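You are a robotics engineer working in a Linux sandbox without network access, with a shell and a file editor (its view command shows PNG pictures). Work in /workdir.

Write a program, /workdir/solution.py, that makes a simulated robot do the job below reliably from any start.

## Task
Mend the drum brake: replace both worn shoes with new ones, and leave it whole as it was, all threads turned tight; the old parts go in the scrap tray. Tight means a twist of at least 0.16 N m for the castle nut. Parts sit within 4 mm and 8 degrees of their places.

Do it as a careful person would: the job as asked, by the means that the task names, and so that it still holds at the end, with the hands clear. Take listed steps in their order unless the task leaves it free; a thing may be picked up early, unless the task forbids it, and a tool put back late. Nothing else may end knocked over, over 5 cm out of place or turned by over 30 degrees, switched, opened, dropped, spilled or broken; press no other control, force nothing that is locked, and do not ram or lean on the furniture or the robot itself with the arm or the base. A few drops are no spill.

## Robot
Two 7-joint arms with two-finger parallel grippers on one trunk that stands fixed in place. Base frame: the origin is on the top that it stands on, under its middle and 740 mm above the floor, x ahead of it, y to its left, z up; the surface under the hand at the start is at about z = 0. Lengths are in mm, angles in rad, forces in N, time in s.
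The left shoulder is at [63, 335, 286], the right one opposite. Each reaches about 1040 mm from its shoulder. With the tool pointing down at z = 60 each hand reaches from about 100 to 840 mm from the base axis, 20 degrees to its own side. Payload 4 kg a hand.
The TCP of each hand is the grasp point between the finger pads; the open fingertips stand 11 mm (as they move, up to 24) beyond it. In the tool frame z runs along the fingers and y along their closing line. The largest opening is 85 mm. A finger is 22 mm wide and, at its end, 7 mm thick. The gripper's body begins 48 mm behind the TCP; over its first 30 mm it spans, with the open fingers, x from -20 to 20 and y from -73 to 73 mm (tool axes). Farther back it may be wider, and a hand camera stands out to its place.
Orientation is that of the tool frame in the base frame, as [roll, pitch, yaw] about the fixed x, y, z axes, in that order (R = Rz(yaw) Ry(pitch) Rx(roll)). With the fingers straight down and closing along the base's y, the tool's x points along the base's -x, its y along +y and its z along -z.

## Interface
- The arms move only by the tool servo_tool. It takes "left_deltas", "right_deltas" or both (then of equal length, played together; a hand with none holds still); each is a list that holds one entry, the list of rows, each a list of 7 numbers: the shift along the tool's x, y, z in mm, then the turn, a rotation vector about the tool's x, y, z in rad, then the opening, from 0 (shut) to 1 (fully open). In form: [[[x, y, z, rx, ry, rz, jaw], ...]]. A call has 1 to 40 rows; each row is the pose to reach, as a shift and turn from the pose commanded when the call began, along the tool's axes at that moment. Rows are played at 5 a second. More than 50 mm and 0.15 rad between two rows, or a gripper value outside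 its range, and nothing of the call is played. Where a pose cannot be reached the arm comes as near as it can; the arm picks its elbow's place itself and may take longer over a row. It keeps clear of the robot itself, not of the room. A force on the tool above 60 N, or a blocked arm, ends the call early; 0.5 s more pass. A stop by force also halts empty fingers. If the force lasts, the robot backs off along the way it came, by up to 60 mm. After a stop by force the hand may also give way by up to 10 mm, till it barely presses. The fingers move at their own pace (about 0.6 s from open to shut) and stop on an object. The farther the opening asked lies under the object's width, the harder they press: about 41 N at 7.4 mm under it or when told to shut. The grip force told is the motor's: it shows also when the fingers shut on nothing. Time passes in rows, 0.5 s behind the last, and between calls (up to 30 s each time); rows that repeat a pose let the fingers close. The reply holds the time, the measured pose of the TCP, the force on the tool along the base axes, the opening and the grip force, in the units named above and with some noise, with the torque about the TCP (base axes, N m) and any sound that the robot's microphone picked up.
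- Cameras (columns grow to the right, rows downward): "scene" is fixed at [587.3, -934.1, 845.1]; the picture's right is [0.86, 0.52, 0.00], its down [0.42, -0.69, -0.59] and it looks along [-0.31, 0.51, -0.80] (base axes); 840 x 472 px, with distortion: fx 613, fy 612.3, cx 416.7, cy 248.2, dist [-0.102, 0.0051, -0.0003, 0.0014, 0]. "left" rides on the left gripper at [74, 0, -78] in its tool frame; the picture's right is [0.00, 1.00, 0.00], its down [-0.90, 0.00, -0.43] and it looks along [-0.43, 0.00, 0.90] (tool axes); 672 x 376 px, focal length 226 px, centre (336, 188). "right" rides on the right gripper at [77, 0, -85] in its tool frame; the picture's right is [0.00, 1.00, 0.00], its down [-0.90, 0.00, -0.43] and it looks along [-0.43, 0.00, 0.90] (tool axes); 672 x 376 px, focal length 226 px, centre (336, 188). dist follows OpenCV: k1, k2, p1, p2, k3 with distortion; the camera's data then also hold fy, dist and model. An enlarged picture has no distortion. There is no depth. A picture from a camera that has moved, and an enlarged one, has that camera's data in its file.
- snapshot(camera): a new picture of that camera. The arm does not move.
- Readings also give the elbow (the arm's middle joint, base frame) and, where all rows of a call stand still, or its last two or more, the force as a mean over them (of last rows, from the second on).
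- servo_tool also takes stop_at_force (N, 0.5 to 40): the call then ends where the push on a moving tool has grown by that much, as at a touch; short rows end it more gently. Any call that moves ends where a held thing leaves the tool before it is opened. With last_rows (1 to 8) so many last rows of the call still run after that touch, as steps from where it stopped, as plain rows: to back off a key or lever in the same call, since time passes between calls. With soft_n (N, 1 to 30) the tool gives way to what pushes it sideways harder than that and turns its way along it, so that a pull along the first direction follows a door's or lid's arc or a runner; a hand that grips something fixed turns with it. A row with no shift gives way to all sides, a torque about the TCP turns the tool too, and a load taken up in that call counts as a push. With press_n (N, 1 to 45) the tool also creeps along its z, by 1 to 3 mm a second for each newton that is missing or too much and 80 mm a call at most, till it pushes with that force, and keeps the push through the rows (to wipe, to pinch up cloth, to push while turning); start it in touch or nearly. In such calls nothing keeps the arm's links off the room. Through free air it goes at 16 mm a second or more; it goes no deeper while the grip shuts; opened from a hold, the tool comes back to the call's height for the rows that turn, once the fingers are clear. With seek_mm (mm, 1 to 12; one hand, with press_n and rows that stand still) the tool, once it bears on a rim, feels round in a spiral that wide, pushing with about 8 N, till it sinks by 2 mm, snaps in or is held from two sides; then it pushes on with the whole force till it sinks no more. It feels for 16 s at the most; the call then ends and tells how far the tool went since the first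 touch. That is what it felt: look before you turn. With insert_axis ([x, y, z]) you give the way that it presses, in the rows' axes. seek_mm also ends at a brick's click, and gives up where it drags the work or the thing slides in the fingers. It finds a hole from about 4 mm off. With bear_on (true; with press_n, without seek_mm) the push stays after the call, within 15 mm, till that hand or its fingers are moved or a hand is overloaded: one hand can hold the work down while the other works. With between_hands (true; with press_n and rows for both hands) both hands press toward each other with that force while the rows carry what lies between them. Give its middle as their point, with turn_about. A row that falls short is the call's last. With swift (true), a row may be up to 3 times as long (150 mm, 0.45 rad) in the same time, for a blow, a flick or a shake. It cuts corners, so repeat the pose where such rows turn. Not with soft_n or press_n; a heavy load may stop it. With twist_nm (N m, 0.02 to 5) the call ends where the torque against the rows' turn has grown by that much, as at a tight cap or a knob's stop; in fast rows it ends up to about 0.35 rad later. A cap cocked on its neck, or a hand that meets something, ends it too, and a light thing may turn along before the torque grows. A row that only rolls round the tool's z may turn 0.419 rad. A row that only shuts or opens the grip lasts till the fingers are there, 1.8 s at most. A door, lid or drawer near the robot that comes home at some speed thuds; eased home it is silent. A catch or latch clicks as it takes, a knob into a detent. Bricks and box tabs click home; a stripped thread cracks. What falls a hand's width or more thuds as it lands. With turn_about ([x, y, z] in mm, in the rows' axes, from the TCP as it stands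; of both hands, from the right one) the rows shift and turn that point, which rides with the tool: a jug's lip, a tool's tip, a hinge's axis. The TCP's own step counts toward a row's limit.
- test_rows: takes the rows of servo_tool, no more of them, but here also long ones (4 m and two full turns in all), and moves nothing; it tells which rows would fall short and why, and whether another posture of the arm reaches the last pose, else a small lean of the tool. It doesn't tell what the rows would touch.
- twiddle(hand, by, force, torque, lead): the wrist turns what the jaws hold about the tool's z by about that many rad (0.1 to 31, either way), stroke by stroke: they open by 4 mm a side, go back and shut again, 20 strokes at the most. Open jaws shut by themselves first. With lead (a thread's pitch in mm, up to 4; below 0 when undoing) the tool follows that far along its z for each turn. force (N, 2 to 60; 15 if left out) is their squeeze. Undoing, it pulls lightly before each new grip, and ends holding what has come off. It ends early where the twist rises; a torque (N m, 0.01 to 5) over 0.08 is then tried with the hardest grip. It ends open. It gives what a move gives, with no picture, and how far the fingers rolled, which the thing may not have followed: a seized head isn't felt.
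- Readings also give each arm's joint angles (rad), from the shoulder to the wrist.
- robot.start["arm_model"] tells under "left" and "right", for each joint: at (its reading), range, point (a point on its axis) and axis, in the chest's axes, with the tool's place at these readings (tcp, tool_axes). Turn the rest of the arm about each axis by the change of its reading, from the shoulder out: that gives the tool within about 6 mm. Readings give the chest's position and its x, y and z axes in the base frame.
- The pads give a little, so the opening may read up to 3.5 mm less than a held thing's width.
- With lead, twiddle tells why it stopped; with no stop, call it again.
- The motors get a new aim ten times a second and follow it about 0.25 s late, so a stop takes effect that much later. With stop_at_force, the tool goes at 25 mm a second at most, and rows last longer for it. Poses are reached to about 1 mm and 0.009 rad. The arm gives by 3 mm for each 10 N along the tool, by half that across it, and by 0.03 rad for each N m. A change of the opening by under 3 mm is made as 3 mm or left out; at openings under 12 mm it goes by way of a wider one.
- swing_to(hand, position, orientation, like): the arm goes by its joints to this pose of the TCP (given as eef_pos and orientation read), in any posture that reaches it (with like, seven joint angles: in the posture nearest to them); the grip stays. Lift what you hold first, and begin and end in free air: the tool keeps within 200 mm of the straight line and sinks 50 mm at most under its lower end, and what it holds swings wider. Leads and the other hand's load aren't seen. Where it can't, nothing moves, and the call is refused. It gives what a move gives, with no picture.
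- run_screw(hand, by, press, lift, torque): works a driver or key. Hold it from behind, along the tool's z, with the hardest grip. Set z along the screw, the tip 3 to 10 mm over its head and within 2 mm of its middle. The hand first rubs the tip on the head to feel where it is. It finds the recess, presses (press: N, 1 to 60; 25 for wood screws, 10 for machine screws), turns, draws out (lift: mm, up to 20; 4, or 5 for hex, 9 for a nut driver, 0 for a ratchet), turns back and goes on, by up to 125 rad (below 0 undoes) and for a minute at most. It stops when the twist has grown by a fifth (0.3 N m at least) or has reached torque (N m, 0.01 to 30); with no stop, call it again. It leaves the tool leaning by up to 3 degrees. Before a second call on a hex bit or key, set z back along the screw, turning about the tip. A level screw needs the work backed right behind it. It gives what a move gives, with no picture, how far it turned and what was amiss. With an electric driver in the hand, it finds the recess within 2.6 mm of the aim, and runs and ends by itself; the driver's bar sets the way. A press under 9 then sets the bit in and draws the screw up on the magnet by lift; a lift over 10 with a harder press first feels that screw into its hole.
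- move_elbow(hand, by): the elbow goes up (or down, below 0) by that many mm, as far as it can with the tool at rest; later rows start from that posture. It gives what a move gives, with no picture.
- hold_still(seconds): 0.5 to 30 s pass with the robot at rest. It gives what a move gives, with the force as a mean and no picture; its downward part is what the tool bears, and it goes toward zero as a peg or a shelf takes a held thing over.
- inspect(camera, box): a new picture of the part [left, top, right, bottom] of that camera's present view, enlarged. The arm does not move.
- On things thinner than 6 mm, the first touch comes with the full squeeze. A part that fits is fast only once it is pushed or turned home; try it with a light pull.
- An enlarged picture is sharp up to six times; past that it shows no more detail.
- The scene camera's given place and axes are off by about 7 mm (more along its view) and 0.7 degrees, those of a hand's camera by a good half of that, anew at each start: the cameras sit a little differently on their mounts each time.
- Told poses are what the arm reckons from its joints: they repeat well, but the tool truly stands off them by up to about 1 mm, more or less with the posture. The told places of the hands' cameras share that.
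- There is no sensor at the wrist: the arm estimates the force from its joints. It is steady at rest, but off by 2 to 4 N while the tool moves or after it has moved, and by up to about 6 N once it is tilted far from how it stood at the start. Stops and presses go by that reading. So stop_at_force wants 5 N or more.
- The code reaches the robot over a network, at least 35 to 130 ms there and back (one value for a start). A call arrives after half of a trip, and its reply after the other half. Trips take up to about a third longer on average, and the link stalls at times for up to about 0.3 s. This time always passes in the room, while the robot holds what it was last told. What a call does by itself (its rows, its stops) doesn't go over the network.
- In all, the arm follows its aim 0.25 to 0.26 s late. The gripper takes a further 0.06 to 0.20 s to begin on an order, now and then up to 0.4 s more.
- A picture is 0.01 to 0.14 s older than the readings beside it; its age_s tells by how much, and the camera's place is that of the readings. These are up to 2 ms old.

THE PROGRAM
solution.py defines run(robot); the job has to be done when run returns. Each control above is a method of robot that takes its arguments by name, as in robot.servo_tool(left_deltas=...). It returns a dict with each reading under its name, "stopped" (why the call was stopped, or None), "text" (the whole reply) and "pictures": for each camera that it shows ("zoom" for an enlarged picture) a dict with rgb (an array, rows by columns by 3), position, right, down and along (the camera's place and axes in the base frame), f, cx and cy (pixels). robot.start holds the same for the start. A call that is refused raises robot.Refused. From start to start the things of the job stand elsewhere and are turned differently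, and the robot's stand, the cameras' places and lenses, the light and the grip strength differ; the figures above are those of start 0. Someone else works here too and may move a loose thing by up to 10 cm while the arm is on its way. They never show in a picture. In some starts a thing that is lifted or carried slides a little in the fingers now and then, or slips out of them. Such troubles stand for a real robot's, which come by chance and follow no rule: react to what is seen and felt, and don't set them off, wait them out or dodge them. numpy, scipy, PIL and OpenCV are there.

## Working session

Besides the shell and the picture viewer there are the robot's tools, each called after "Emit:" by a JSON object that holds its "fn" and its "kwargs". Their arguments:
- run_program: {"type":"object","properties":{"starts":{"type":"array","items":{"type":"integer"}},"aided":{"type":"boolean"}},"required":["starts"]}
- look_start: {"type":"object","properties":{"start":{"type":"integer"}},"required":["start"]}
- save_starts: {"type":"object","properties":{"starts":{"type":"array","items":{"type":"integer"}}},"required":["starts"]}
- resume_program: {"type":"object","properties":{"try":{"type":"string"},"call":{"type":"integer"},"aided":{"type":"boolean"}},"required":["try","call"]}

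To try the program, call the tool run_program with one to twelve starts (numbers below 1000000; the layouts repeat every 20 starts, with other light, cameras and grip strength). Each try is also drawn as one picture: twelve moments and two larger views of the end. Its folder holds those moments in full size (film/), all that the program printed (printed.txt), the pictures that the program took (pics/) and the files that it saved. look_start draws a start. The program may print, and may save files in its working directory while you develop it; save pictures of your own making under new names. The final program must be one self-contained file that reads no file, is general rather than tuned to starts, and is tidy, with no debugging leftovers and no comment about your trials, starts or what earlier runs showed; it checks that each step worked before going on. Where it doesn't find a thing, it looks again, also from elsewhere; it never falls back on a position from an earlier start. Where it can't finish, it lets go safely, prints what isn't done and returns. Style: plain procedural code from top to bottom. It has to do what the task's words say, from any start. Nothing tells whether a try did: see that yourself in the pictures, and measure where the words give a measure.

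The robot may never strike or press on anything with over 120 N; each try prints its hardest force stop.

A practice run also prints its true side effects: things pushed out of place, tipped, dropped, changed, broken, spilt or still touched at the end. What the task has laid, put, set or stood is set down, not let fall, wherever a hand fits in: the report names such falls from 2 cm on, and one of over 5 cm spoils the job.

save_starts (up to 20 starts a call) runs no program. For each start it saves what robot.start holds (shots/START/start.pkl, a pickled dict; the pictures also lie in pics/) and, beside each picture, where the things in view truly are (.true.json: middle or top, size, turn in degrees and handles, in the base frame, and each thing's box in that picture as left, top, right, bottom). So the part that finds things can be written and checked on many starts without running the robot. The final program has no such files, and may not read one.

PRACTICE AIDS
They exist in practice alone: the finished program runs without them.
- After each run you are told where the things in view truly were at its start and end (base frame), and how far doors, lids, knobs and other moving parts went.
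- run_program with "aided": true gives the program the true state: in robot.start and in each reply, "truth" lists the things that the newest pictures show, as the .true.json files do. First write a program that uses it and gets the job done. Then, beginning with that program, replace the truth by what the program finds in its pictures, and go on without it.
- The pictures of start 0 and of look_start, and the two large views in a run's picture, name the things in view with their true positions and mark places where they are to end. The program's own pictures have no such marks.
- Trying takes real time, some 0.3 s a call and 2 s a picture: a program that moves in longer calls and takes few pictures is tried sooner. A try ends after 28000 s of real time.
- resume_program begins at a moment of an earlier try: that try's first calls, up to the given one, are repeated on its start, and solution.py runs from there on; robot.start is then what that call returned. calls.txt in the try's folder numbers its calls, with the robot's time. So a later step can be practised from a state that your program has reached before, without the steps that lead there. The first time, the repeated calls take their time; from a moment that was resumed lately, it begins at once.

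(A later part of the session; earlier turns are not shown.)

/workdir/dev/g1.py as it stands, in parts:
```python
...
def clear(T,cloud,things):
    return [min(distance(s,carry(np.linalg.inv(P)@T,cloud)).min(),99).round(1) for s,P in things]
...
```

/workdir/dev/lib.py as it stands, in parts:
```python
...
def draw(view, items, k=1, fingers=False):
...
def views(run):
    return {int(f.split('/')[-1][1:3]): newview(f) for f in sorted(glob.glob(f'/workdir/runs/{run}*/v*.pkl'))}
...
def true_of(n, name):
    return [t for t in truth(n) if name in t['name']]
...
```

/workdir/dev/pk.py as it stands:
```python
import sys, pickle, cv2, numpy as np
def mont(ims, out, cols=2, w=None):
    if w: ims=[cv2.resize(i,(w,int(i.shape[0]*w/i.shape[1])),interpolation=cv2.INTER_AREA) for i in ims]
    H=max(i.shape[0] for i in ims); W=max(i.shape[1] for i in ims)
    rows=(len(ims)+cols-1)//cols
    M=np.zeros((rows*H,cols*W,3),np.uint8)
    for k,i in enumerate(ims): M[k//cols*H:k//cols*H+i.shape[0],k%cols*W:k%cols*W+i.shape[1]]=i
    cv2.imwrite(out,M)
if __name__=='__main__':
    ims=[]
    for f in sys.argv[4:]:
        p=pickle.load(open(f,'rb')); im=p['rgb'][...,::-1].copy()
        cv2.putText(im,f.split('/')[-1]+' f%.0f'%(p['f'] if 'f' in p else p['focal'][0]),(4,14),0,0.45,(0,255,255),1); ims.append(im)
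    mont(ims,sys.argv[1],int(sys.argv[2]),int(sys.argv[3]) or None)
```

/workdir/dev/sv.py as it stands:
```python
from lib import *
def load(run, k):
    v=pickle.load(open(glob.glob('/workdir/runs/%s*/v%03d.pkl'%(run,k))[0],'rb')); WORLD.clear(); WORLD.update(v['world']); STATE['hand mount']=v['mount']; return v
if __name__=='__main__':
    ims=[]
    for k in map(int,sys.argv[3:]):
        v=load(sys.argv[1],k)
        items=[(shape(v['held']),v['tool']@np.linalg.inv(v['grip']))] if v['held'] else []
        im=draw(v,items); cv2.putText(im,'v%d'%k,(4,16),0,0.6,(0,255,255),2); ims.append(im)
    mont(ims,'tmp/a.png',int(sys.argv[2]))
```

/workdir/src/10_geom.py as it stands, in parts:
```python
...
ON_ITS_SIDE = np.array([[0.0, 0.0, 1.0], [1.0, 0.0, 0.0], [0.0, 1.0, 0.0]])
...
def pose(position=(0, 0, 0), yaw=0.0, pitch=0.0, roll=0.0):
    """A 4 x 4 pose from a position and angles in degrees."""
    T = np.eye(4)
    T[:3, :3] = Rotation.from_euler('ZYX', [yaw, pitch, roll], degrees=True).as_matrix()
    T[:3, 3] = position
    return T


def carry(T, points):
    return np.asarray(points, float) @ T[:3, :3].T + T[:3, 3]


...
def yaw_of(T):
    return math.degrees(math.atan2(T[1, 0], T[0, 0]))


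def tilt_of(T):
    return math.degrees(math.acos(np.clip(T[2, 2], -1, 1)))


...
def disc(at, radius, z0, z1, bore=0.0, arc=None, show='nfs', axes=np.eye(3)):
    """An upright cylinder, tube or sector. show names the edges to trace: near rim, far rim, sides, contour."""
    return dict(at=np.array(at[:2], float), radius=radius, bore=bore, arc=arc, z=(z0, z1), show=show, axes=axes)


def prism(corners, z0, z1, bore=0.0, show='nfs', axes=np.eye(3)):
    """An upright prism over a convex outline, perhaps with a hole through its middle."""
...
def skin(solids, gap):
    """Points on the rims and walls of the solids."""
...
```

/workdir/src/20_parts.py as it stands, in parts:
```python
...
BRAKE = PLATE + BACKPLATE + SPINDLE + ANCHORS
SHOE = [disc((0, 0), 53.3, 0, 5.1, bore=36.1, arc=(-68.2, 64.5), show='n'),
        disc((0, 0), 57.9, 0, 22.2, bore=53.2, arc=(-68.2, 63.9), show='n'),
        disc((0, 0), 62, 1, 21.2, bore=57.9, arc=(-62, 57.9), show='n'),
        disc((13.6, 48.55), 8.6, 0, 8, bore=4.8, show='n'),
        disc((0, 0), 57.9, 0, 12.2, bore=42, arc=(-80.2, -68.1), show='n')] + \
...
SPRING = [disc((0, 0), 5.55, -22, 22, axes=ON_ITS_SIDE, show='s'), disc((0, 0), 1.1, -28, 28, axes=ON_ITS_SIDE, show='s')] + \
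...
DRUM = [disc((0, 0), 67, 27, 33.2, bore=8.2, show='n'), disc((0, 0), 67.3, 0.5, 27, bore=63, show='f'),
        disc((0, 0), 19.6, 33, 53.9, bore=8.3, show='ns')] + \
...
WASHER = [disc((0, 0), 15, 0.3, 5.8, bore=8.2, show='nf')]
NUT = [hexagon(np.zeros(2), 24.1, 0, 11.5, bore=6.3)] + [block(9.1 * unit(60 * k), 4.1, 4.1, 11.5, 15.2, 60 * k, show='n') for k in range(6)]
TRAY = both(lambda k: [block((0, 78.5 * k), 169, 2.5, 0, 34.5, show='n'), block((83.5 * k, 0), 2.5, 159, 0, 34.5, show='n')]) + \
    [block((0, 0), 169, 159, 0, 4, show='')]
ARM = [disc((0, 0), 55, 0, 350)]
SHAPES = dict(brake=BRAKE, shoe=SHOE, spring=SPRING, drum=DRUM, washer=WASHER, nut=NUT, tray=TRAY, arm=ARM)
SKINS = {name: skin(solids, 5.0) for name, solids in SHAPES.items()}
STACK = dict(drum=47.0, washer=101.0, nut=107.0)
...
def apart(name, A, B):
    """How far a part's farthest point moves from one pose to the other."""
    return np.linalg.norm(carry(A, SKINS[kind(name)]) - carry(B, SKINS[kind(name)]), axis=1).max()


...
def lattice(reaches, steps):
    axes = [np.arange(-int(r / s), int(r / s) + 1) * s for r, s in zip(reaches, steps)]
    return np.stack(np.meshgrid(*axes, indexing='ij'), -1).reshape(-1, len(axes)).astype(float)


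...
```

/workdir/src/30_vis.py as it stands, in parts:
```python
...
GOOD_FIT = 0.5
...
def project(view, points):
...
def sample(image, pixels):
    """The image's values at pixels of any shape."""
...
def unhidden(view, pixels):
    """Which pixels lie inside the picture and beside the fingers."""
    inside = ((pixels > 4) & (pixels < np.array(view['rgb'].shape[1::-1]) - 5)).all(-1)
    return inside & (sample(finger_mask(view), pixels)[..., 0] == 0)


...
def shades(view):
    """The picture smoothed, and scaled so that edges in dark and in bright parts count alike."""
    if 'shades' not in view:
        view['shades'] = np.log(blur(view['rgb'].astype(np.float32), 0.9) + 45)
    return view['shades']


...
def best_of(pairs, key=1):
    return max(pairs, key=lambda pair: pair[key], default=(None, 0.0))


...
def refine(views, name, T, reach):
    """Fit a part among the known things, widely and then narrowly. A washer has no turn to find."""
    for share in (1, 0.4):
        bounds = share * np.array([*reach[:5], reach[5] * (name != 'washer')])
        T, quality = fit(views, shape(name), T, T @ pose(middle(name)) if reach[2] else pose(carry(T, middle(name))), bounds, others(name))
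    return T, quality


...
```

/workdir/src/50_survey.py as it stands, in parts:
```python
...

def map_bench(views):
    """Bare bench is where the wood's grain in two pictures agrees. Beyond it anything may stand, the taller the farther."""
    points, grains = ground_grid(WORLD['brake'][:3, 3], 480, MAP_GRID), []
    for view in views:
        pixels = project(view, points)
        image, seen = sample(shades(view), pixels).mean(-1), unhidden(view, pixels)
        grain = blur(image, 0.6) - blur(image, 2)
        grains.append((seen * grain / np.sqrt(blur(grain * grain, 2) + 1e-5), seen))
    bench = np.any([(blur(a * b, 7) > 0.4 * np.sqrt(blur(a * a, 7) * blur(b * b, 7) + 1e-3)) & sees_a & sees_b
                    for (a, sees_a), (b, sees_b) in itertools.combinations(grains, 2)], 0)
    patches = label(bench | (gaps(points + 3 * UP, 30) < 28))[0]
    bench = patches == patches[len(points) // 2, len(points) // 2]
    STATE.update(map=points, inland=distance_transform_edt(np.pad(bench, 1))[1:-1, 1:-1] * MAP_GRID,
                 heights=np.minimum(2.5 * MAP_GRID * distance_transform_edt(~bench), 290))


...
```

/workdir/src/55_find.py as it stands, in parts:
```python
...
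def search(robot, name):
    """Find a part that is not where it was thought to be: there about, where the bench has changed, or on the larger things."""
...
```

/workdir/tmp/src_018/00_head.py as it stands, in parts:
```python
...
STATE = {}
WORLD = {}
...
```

View /workdir/tmp/a.png

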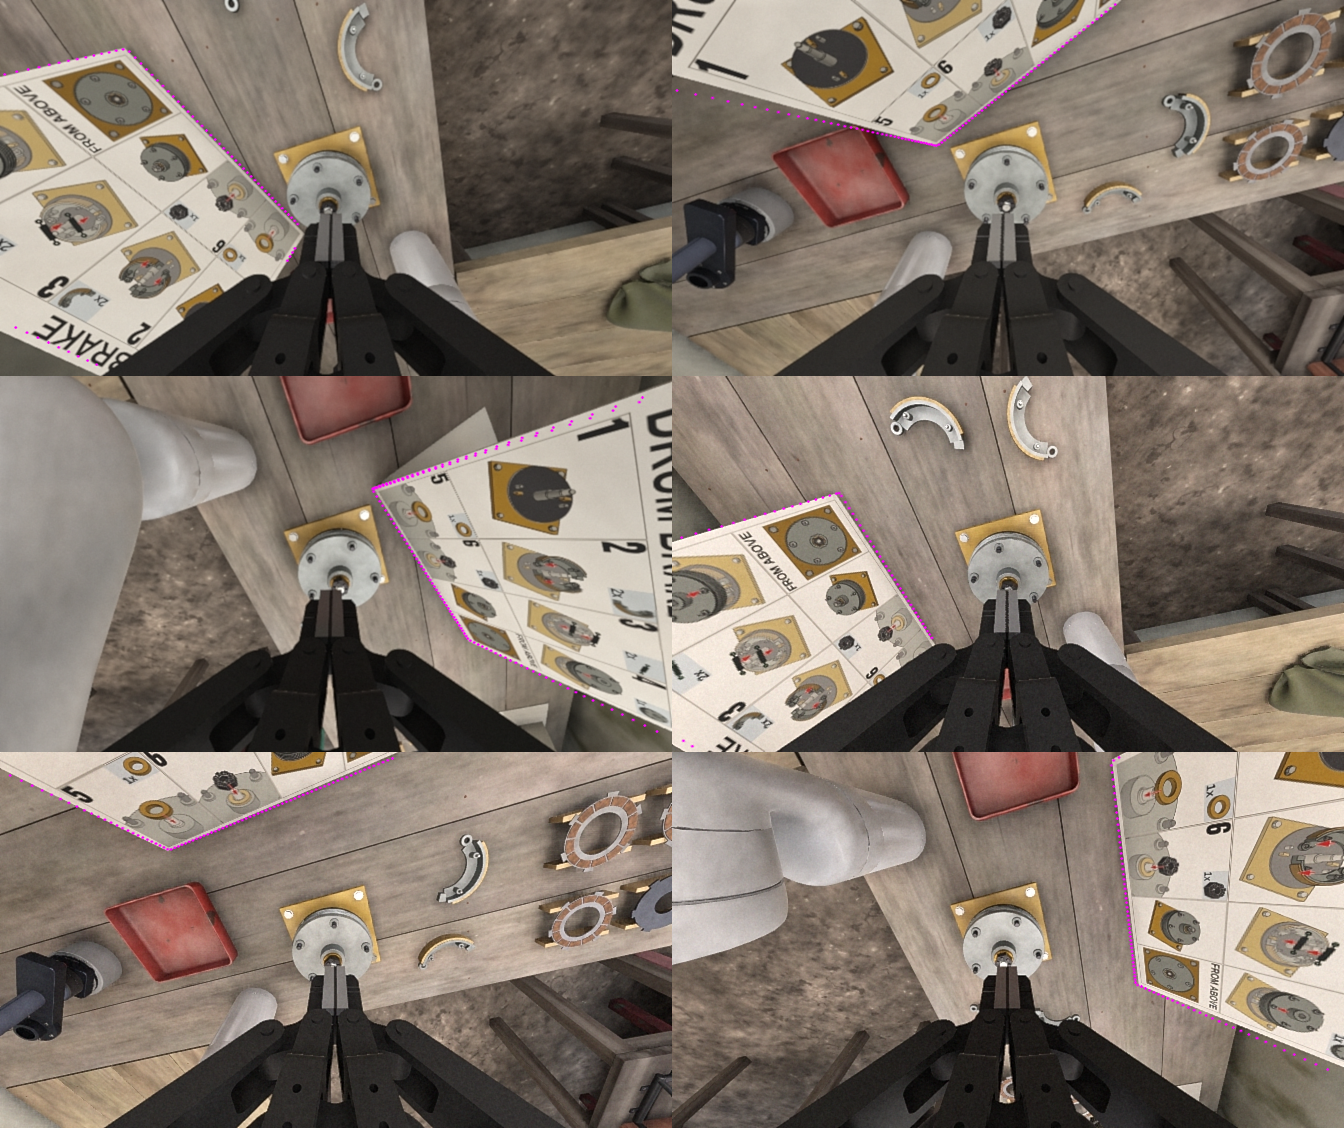

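```bash
cd /workdir; cat dev/t7.py; python3 - <<'E'
p='src/20_parts.py'; s=open(p).read()
s=s.replace("ARM = [disc((0, 0), 55, 0, 350)]\nSHAPES = dict(brake=BRAKE, shoe=SHOE, spring=SPRING, drum=DRUM, washer=WASHER, nut=NUT, tray=TRAY, arm=ARM)",
"LEAFLET = [prism([(-96.5, 0), (55, 264), (60, 261), (96.5, 0)], -210, 210, axes=ON_ITS_SIDE)]\nARM = [disc((0, 0), 55, 0, 350)]\nSHAPES = dict(brake=BRAKE, shoe=SHOE, spring=SPRING, drum=DRUM, washer=WASHER, nut=NUT, tray=TRAY, leaflet=LEAFLET, arm=ARM)")
s=s.replace("SKINS = {name: skin(solids, 5.0) for name, solids in SHAPES.items()}","SKINS = {name: skin(solids, 20.0 if name in ('leaflet', 'arm') else 5.0) for name, solids in SHAPES.items()}")
open(p,'w').write(s)
p='src/50_survey.py'; s=open(p).read()
s=s.replace('''def map_bench(views):''','''def find_leaflet(views):
    """Find the leaflet that stands facing the brake, by its face being brighter just inside its rim than just outside."""
    rim = [((x, 0), (0, 18)) for x in range(-180, 181, 40)] + [((210 * k, y), (-18 * k, 0)) for k in (1, -1) for y in range(30, 200, 30)]
    pairs = carry(pose((0, -96.5, 0), roll=60), [[[*np.add(at, k * np.array(step)), 0] for k in (1, -1)] for at, step in rim])
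    places, matches = lattice((350, 170, 0), (14, 14, 1)) + (0, 330, 0), []
    for yaw in range(0, 360, 5):
        turned, contrast = pose(WORLD['brake'][:3, 3], yaw), 0
        for view in views:
            pixels = project(view, carry(turned, places[:, None, None] + pairs))
            shade = sample(shades(view)[..., 2], pixels)[..., 0]
            contrast = contrast + (unhidden(view, pixels).all(-1) * (shade[..., 0] - shade[..., 1]).clip(-0.4, 0.4)).sum(1)
        matches.append((contrast.max(), turned @ pose(places[contrast.argmax()])))
    T, quality = best_of(refine(views, 'leaflet', T, (20, 20, 0, 0, 0, 5)) for _, T in sorted(matches, key=lambda match: -match[0])[:4])
    if quality > GOOD_FIT:
        WORLD['leaflet'] = T
    return quality, sorted(m[0] for m in matches)[::-1][:9:2]


def map_bench(views):''')
open(p,'w').write(s)
E
cat > dev/lf3.py <<'E'
from sv import *
def test(tag,vs,t):
    WORLD.pop('leaflet',None); t0=time.time(); r=find_leaflet(vs); T=WORLD.get('leaflet')
    print(tag,'q %.2f'%r[0],np.round(r[1],1), None if T is None else ((T[:2,3]-t['centre'][:2]).round(0), round(yaw_of(T)-t['yaw'],1)),'%.1fs'%(time.time()-t0))
for run in ('023_start40','023_start41','023_start42','023_start44','023_start46','023_start54'):
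    v=load(run,9); W=dict(WORLD); m=v['mount']; vs=[load(run,k) for k in (1,2,3,4)]; WORLD.clear(); WORLD.update(W); STATE['hand mount']=m
    test(run,vs,[t for v in vs for t in v['truth'] if t['name']=='leaflet'][0])
for n in (22,24,25,26,27,28,34,36,38,39):
    V=views('017_start%d'%n); c=pickle.load(open('tmp/cal%d.pkl'%n,'rb'))
    if n==22: print(type(c), [type(x) for x in c] if not isinstance(c,dict) else c.keys())
    WORLD.clear(); WORLD.update([x for x in c if isinstance(x,dict)][0]); STATE['hand mount']=[x for x in c if isinstance(x,np.ndarray)][0]
    test(n,[V[k] for k in (1,2,3,4)],true_of(n%20,'leaflet')[0])
E
python3 dev/lf3.py
```

```text
from lib import *
from t5 import SET2
ims=[]
for n in (list(map(int,sys.argv[1:])) or SET2):
    V=views('017_start%d'%n); wide=[V[k] for k in (1,2,3,4)]; near=[V[k] for k in (6,7,8,9)]
    STATE['hand mount']=np.eye(4); WORLD.clear(); WORLD['arm']=pose(SHOULDER*[1,1,0]); t0=time.time()
    c=np.array(true_of(n%20,'drum')[0]['centre'])*[1,1,0]
    st=pickle.load(open('shots/%d/start.pkl'%(n%20),'rb')); note(st)
    first=[make_view(st['pictures']['scene']),make_view(st['pictures']['right'],STATE['tool'],85)]
    f=[spot([v], CLOSED_BRAKE, turns(90, 5), SHOULDER*[1,1,0] + (250, 0, 0), 450, 3)[0] for v in first]
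    s,T=spot(wide,CLOSED_BRAKE,turns(90,3),c+[5,5,0],50,2)[0]
    q=calibrate(near+wide,T); out=[n,*['%.2f(%.0f)'%(a,np.linalg.norm(U[:3,3]-c)) for a,U in f],'s %.2f q %.2f nut %.1f'%(s,q,wrap(yaw_of(WORLD['nut'])+45,60))]
    for name, period in (('tray', 180), ('first new shoe', 360), ('second new shoe', 360), ('third shoe',360)):
        m = fit_matches(wide, name, spot(wide, shape(name), turns(period, 5), c, 430, 2.5), (5, 5, 0, 0, 0, 10), 6)
        T=m[0][0]
        if name!='third shoe': WORLD[name]=T
        tt=[t for t in true_of(n%20,kind(name)) if 'centre' in t]
        e=min(((np.linalg.norm((carry(T,middle(name))-t['centre'])[:2]),wrap(yaw_of(T)-t['yaw'],period)) for t in tt),default=(0,0))
        out.append('| %s e %.1f %.0f %.2f'%(kind(name),*e,m[0][1]))
    map_bench(wide); print(*out,'%.0fs'%(time.time()-t0),flush=True)
    pickle.dump((dict(WORLD),dict(STATE)),open('tmp/sur%d.pkl'%n,'wb'))
023_start40 q 0.85 [14.2 10.7  9.1  8.3  8.2] (array([ 5., -1.]), 1.0) 3.5s
023_start41 q 0.89 [11.1  8.7  8.2  7.7  7.2] (array([ 4., -4.]), -0.4) 3.7s
023_start42 q 0.85 [12.8  9.5  8.   7.6  7.5] (array([ 4., -1.]), -0.4) 4.4s
023_start44 q 0.61 [14.   9.9  9.3  9.1  8.7] (array([-1.,  1.]), -0.3) 4.7s
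023_start46 q 0.77 [12.3  9.4  8.9  8.1  7.8] (array([-0.,  1.]), -0.1) 4.4s
023_start54 q 0.89 [11.3 10.5  9.3  8.1  6.8] (array([ 5., -3.]), -0.1) 4.0s
<class 'tuple'> [<class 'dict'>, <class 'numpy.ndarray'>]
22 q 0.84 [10.9  9.7  8.4  8.2  8. ] (array([ 4., -1.]), -0.4) 4.0s
24 q 0.73 [13.9  9.9  8.3  8.1  7.8] (array([-1.,  2.]), -0.2) 4.4s
25 q 0.85 [11.9  8.7  8.5  7.7  7.2] (array([ 5., -2.]), -0.3) 4.3s
26 q 0.73 [11.6  8.6  8.   7.3  7.1] (array([1., 2.]), 0.3) 4.0s
27 q 0.88 [16.7 10.3 10.   9.2  8.9] (array([5., 0.]), 0.0) 3.9s
28 q 0.77 [12.9  8.7  7.9  7.6  7.3] (array([-2.,  4.]), 0.3) 3.9s
34 q 0.85 [10.9 10.5  9.5  7.3  6.4] (array([ 4., -1.]), 0.3) 4.0s
36 q 0.38 [10.8  9.8  9.1  8.3  7.7] None 3.8s
38 q 0.84 [9.7 9.6 9.4 8.7 8.4] (array([ 4., -1.]), -0.9) 3.9s
39 q 0.64 [15.  10.3  8.5  8.1  7.9] (array([-2.,  1.]), 0.6) 4.0s
```

```bash
cd /workdir; cat > dev/lf4.py <<'E'
from sv import *
n=36
V=views('017_start%d'%n); c=pickle.load(open('tmp/cal%d.pkl'%n,'rb')); WORLD.update(c[0]); STATE['hand mount']=c[1]
t=true_of(n%20,'leaflet')[0]; T=pose((*t['centre'][:2],0),t['yaw']); vs=[V[k] for k in (1,2,3,4)]
U,q=refine(vs,'leaflet',T,(20,20,0,0,0,5)); print(q,(np.linalg.inv(T)@U)[:3,3])
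GOOD_FIT=0
import lib; lib.GOOD_FIT=0; find_leaflet(vs); print((np.linalg.inv(T)@WORLD['leaflet'])[:3,3], yaw_of(WORLD['leaflet']))
mont([draw(v,[(LEAFLET,T)]) for v in vs],'tmp/a.png',2)
E
python3 dev/lf4.py
```

```text
0.7791070075445207 [-1.46301127  1.02964004  0.        ]
[-406.95106692 -611.23800897    0.00014994] 30.17594931763137
```

View /workdir/tmp/a.png

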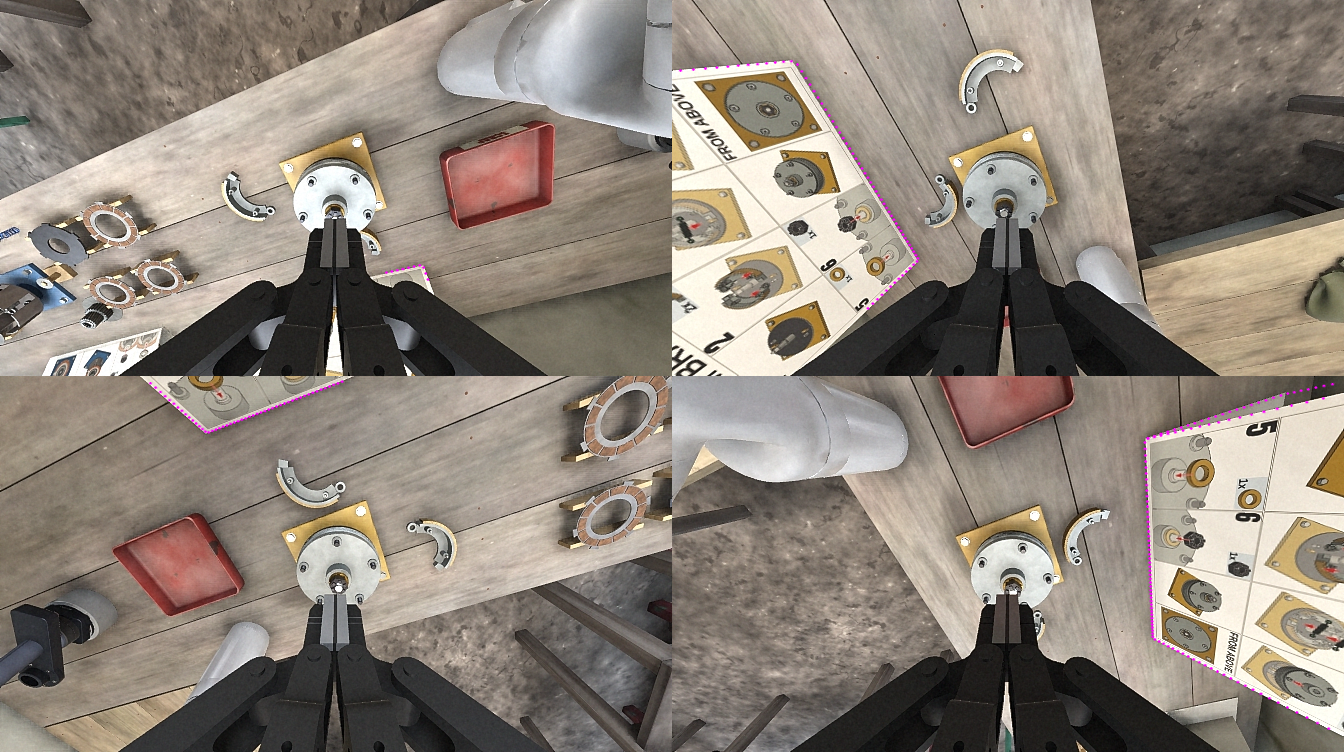

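```bash
cd /workdir; sed -i 's/key=lambda match: -match\[0\])\[:4\])/key=lambda match: -match[0])[:20])/' src/50_survey.py; python3 dev/lf3.py 2>&1 | cut -c1-120
cat > dev/gl.py <<'E'
# replay the glances of logged runs
from sv import *
import re
for run in sys.argv[1:]:
    for l in open(glob.glob('runs/%s*/log.txt'%run)[0]):
        m=re.search(r'glance (.*) (True|False) .* v(\d+)  TRUE d\[(.*)\] y',l)
        if not m: continue
        name=m[1]; v=load(run,int(m[3])); STATE.update(held=v['held'],tool=v['tool'],grip=v['grip'])
        T,q=refine([v],name,WORLD[name],(5,5,0,0,0,6)); F,qf=refine([v],name,T,(3,3,4,8,8,3))
        if m[2]=='False' or qf-q>0.06 or apart(name,T,F)>1.5: print(run[-2:],m[3],name,m[2],'q %.2f free %.2f apart %.1f dz %.1f tilt %.1f'%(q,qf,apart(name,T,F),F[2,3]-T[2,3],tilt_of(np.linalg.inv(T)@F)),m[4])
E
python3 dev/gl.py 023_start40 023_start54 023_start44 023_start42 023_start46
```

```text
023_start40 q 0.85 [14.2 10.7  9.1  8.3  8.2] (array([ 5., -1.]), 1.0) 7.7s
023_start41 q 0.89 [11.1  8.7  8.2  7.7  7.2] (array([ 4., -4.]), -0.4) 7.5s
023_start42 q 0.85 [12.8  9.5  8.   7.6  7.5] (array([ 4., -1.]), -0.4) 6.8s
023_start44 q 0.65 [14.   9.9  9.3  9.1  8.7] (array([-1., -1.]), -1.0) 8.4s
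023_start46 q 0.77 [12.3  9.4  8.9  8.1  7.8] (array([-0.,  1.]), -0.1) 8.7s
023_start54 q 0.89 [11.3 10.5  9.3  8.1  6.8] (array([ 5., -3.]), -0.1) 8.0s
<class 'tuple'> [<class 'dict'>, <class 'numpy.ndarray'>]
22 q 0.84 [10.9  9.7  8.4  8.2  8. ] (array([ 4., -1.]), -0.4) 5.9s
24 q 0.73 [13.9  9.9  8.3  8.1  7.8] (array([-1.,  2.]), -0.2) 5.6s
25 q 0.85 [11.9  8.7  8.5  7.7  7.2] (array([ 5., -2.]), -0.3) 5.6s
26 q 0.73 [11.6  8.6  8.   7.3  7.1] (array([1., 2.]), 0.3) 5.2s
27 q 0.88 [16.7 10.3 10.   9.2  8.9] (array([5., 0.]), 0.0) 4.9s
28 q 0.77 [12.9  8.7  7.9  7.6  7.3] (array([-2.,  4.]), 0.3) 5.0s
34 q 0.85 [10.9 10.5  9.5  7.3  6.4] (array([ 4., -1.]), 0.3) 5.0s
36 q 0.78 [10.8  9.8  9.1  8.3  7.7] (array([-0.,  2.]), 0.4) 5.0s
38 q 0.84 [9.7 9.6 9.4 8.7 8.4] (array([ 4., -1.]), -0.9) 8.2s
39 q 0.64 [15.  10.3  8.5  8.1  7.9] (array([-2.,  1.]), 0.6) 8.5s
40 12 washer True q 0.88 free 0.81 apart 2.9 dz 0.7 tilt 8.3 0.5 0.7 0.1
40 14 washer True q 0.89 free 0.90 apart 2.2 dz -1.8 tilt 1.5 -0.4  0.7 -0.2
40 17 drum False q 0.61 free 0.86 apart 1.8 dz 1.5 tilt 0.1 -0.3  0.7 -0.3
40 25 first spring True q 0.69 free 0.80 apart 5.7 dz 3.7 tilt 2.7 0.2 0.6 0. 
40 28 second spring True q 0.72 free 0.77 apart 4.4 dz 2.8 tilt 3.9 0.5 1.1 0. 
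40 30 second spring True q 0.84 free 0.86 apart 2.3 dz 1.1 tilt 6.9  0.5  1.5 -0.6
40 32 tray False q 0.52 free 0.73 apart 1.6 dz 0.0 tilt 0.9  0.7 -0.2 -0.8
40 40 first worn shoe True q 0.74 free 0.85 apart 2.4 dz -2.2 tilt 0.5 0.6 0.7 0.7
40 44 second worn shoe True q 0.74 free 0.84 apart 2.8 dz -2.4 tilt 0.7 -0.3 -0.2  0.6
40 48 second new shoe True q 0.82 free 0.89 apart 1.2 dz -1.0 tilt 0.4  1.6  0.8 -0.3
40 52 first spring True q 0.89 free 0.89 apart 2.0 dz 1.3 tilt 2.6  0.1  0.7 -0.6
40 54 first spring True q 0.83 free 0.83 apart 3.5 dz 1.9 tilt 4.9 0.4 0.3 0. 
40 55 second spring True q 0.91 free 0.91 apart 1.8 dz 1.0 tilt 2.6  0.4  1.1 -0.6
40 57 second spring True q 0.85 free 0.88 apart 2.5 dz 1.5 tilt 2.8 -0.   1.1  0. 
40 58 first spring True q 0.84 free 0.86 apart 2.8 dz 1.3 tilt 7.9 0.7 0.7 0. 
40 64 washer True q 0.88 free 0.89 apart 3.1 dz -2.5 tilt 2.1 -0.1  0.6 -0.2
40 66 washer True q 0.91 free 0.87 apart 2.9 dz -0.1 tilt 10.5 0.3 0.9 0.1
54 12 washer True q 0.86 free 0.79 apart 3.3 dz 1.0 tilt 8.2 -0.4 -0.1  0.1
54 14 washer True q 0.91 free 0.85 apart 4.6 dz -3.3 tilt 4.3  0.2  0.2 -0.2
54 17 drum False q 0.58 free 0.92 apart 1.7 dz 1.4 tilt 0.2 -0.4 -0.1 -0.3
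54 25 first spring True q 0.63 free 0.68 apart 3.9 dz 1.8 tilt 3.1 -0.5 -0.4  0. 
54 27 first spring True q 0.81 free 0.84 apart 3.7 dz 2.0 tilt 6.1  0.8 -0.8 -0.6
54 28 second spring True q 0.64 free 0.78 apart 4.6 dz 3.1 tilt 1.5 -0.3  0.2  0. 
54 30 second spring True q 0.80 free 0.86 apart 4.2 dz 2.2 tilt 8.1 -1.1 -0.2 -0.6
54 32 tray False q 0.54 free 0.73 apart 1.1 dz 0.5 tilt 0.3  0.2  0.4 -0.8
54 40 first worn shoe True q 0.76 free 0.86 apart 1.7 dz -1.6 tilt 0.4  0.1 -0.3  0.6
54 42 tray True q 0.59 free 0.60 apart 2.6 dz 0.2 tilt 1.3 0.7 1.  0.2
54 44 second worn shoe True q 0.76 free 0.82 apart 2.7 dz -2.3 tilt 0.6 -0.2  0.3  0.6
54 52 first spring True q 0.88 free 0.87 apart 3.0 dz 2.0 tilt 2.7  0.5 -1.  -0.6
54 54 first spring True q 0.83 free 0.83 apart 2.1 dz 1.1 tilt 4.0 -0.6 -0.1  0. 
54 55 second spring True q 0.85 free 0.88 apart 4.5 dz 3.0 tilt 2.6 -1.3  0.  -0.6
54 57 second spring True q 0.83 free 0.86 apart 2.1 dz 1.4 tilt 1.1  0.1 -0.8  0. 
54 62 drum False q 0.16 free 0.17 apart 14.4 dz -3.9 tilt 8.2 -24.1   4.   65.2
44 12 washer True q 0.87 free 0.79 apart 3.1 dz 0.8 tilt 8.3 -0.2 -0.   0.1
44 14 washer True q 0.89 free 0.84 apart 4.8 dz -4.5 tilt 0.5 -0.4  0.1 -0.2
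44 17 drum False q 0.58 free 0.84 apart 1.8 dz 1.2 tilt 0.2 -0.9  0.1 -0.3
44 25 first spring True q 0.61 free 0.73 apart 4.8 dz 3.2 tilt 2.5 -0.7 -0.2  0. 
44 28 second spring False q 0.53 free 0.73 apart 6.2 dz 4.1 tilt 5.8 0.3 0.8 0. 
44 29 second spring False q 0.58 free 0.74 apart 7.0 dz 4.3 tilt 6.9 0.3 0.8 0. 
44 36 second spring True q 0.69 free 0.77 apart 3.6 dz 1.5 tilt 7.4 -0.3  0.5  1.5
44 37 second spring True q 0.72 free 0.75 apart 6.7 dz 3.4 tilt 7.3 -0.3 -1.   1.5
44 38 second spring True q 0.69 free 0.78 apart 3.5 dz 1.6 tilt 2.7 -0.1 -0.3  1.5
44 39 second spring True q 0.70 free 0.71 apart 6.7 dz 3.4 tilt 7.1 -0.1  0.   1.5
44 40 second spring True q 0.70 free 0.75 apart 4.8 dz 2.0 tilt 5.2 -0.   0.1  1.5
44 41 second spring True q 0.68 free 0.70 apart 5.9 dz 3.1 tilt 5.1 -0.1 -0.3  1.5
44 42 second spring True q 0.64 free 0.72 apart 4.6 dz 1.8 tilt 6.2 0.4 0.3 1.5
44 43 second spring True q 0.71 free 0.71 apart 5.2 dz 2.8 tilt 3.6 -0.4  0.1  1.5
44 44 second spring True q 0.69 free 0.74 apart 4.1 dz 2.3 tilt 5.0 0.1 0.1 1.5
44 46 second spring True q 0.79 free 0.83 apart 4.0 dz 1.9 tilt 8.6 -0.7 -0.4 -0.6
44 48 first worn shoe False q 0.16 free 0.19 apart 9.0 dz -7.7 tilt 6.6  6.1 -8.4 95.2
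42 12 washer True q 0.89 free 0.76 apart 3.0 dz 0.8 tilt 8.3 -0.  -0.1  0.1
42 14 washer True q 0.89 free 0.88 apart 2.4 dz -1.8 tilt 2.1 -0.3 -0.2 -0.2
42 17 drum True q 0.79 free 0.90 apart 1.6 dz 0.9 tilt 0.3 -0.  -0.3 -0.3
42 19 first spring True q 0.78 free 0.80 apart 3.5 dz 2.2 tilt 3.0 -0.3 -0.1  0. 
42 20 first spring False q 0.03 free 0.03 apart 7.6 dz -2.7 tilt 11.8 -16.1  -2.3  72.7
46 12 washer True q 0.90 free 0.75 apart 2.7 dz 0.6 tilt 7.9 -0.9  0.4  0.1
46 14 washer True q 0.87 free 0.90 apart 2.6 dz -1.9 tilt 2.1 -0.8 -0.3 -0.2
46 16 drum False q 0.11 free 0.18 apart 14.2 dz -4.1 tilt 8.3  0.2  0.6 65.2
```

```bash
cd /workdir; for d in runs/023_start*; do echo $d $(stat -c %y $d/v001.pkl | cut -c12-19) $(ls -t $d/v*.pkl | head -1 | xargs stat -c %y | cut -c12-19) $(stat -c %y $d/film.png | cut -c12-19) $(du -sh $d | cut -f1); done; df -h /workdir | tail -1; nproc
```

```text
runs/023_start40 06:29:04 07:02:51 00:00:00 109M
runs/023_start41 06:28:49 07:14:01 00:00:00 152M
runs/023_start42 06:28:50 06:42:10 00:00:00 41M
runs/023_start44 06:28:50 07:08:25 00:00:00 127M
runs/023_start46 06:28:51 06:41:23 00:00:00 35M
runs/023_start54 06:29:04 06:55:20 00:00:00 98M
/dev/vda        252G  3.0G   79G   4% /
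2
```

```bash
cd /workdir; ls; ls src dev; wc -l src/*.py; cat mk.sh
```

```text
dev
mk.sh
mont.py
pics
runs
shots
solution.py
src
start0
tmp
dev:
base.py
e1.py
e2.py
e3.py
e4.py
e5.py
e6.py
e7.py
e8.py
f1.py
f2.py
f3.py
f4.py
f5.py
freefit.py
g1.py
g2.py
g3.py
g4.py
gl.py
gview.py
h1.py
lf.py
lf2.py
lf3.py
lf4.py
lib.py
m1.py
m2.py
m3.py
m4.py
m5.py
meas.py
mkres.py
ortho.py
pk.py
sv.py
t1.py
t2.py
t3.py
t4.py
t5.py
t6.py
t7.py
t8.py
t9.py
tb.py
trace.py
u1.py
u2.py
u3.py
u4.py
u5.py
u6.py
w1.py

src:
00_head.py
10_geom.py
20_parts.py
30_vis.py
40_move.py
45_plan.py
50_survey.py
55_find.py
60_handle.py
70_job.py
   18 src/00_head.py
  159 src/10_geom.py
  132 src/20_parts.py
  289 src/30_vis.py
  142 src/40_move.py
  130 src/45_plan.py
  150 src/50_survey.py
   88 src/55_find.py
  164 src/60_handle.py
  115 src/70_job.py
 1387 total
cat src/*.py dev/trace.py > solution.py
```

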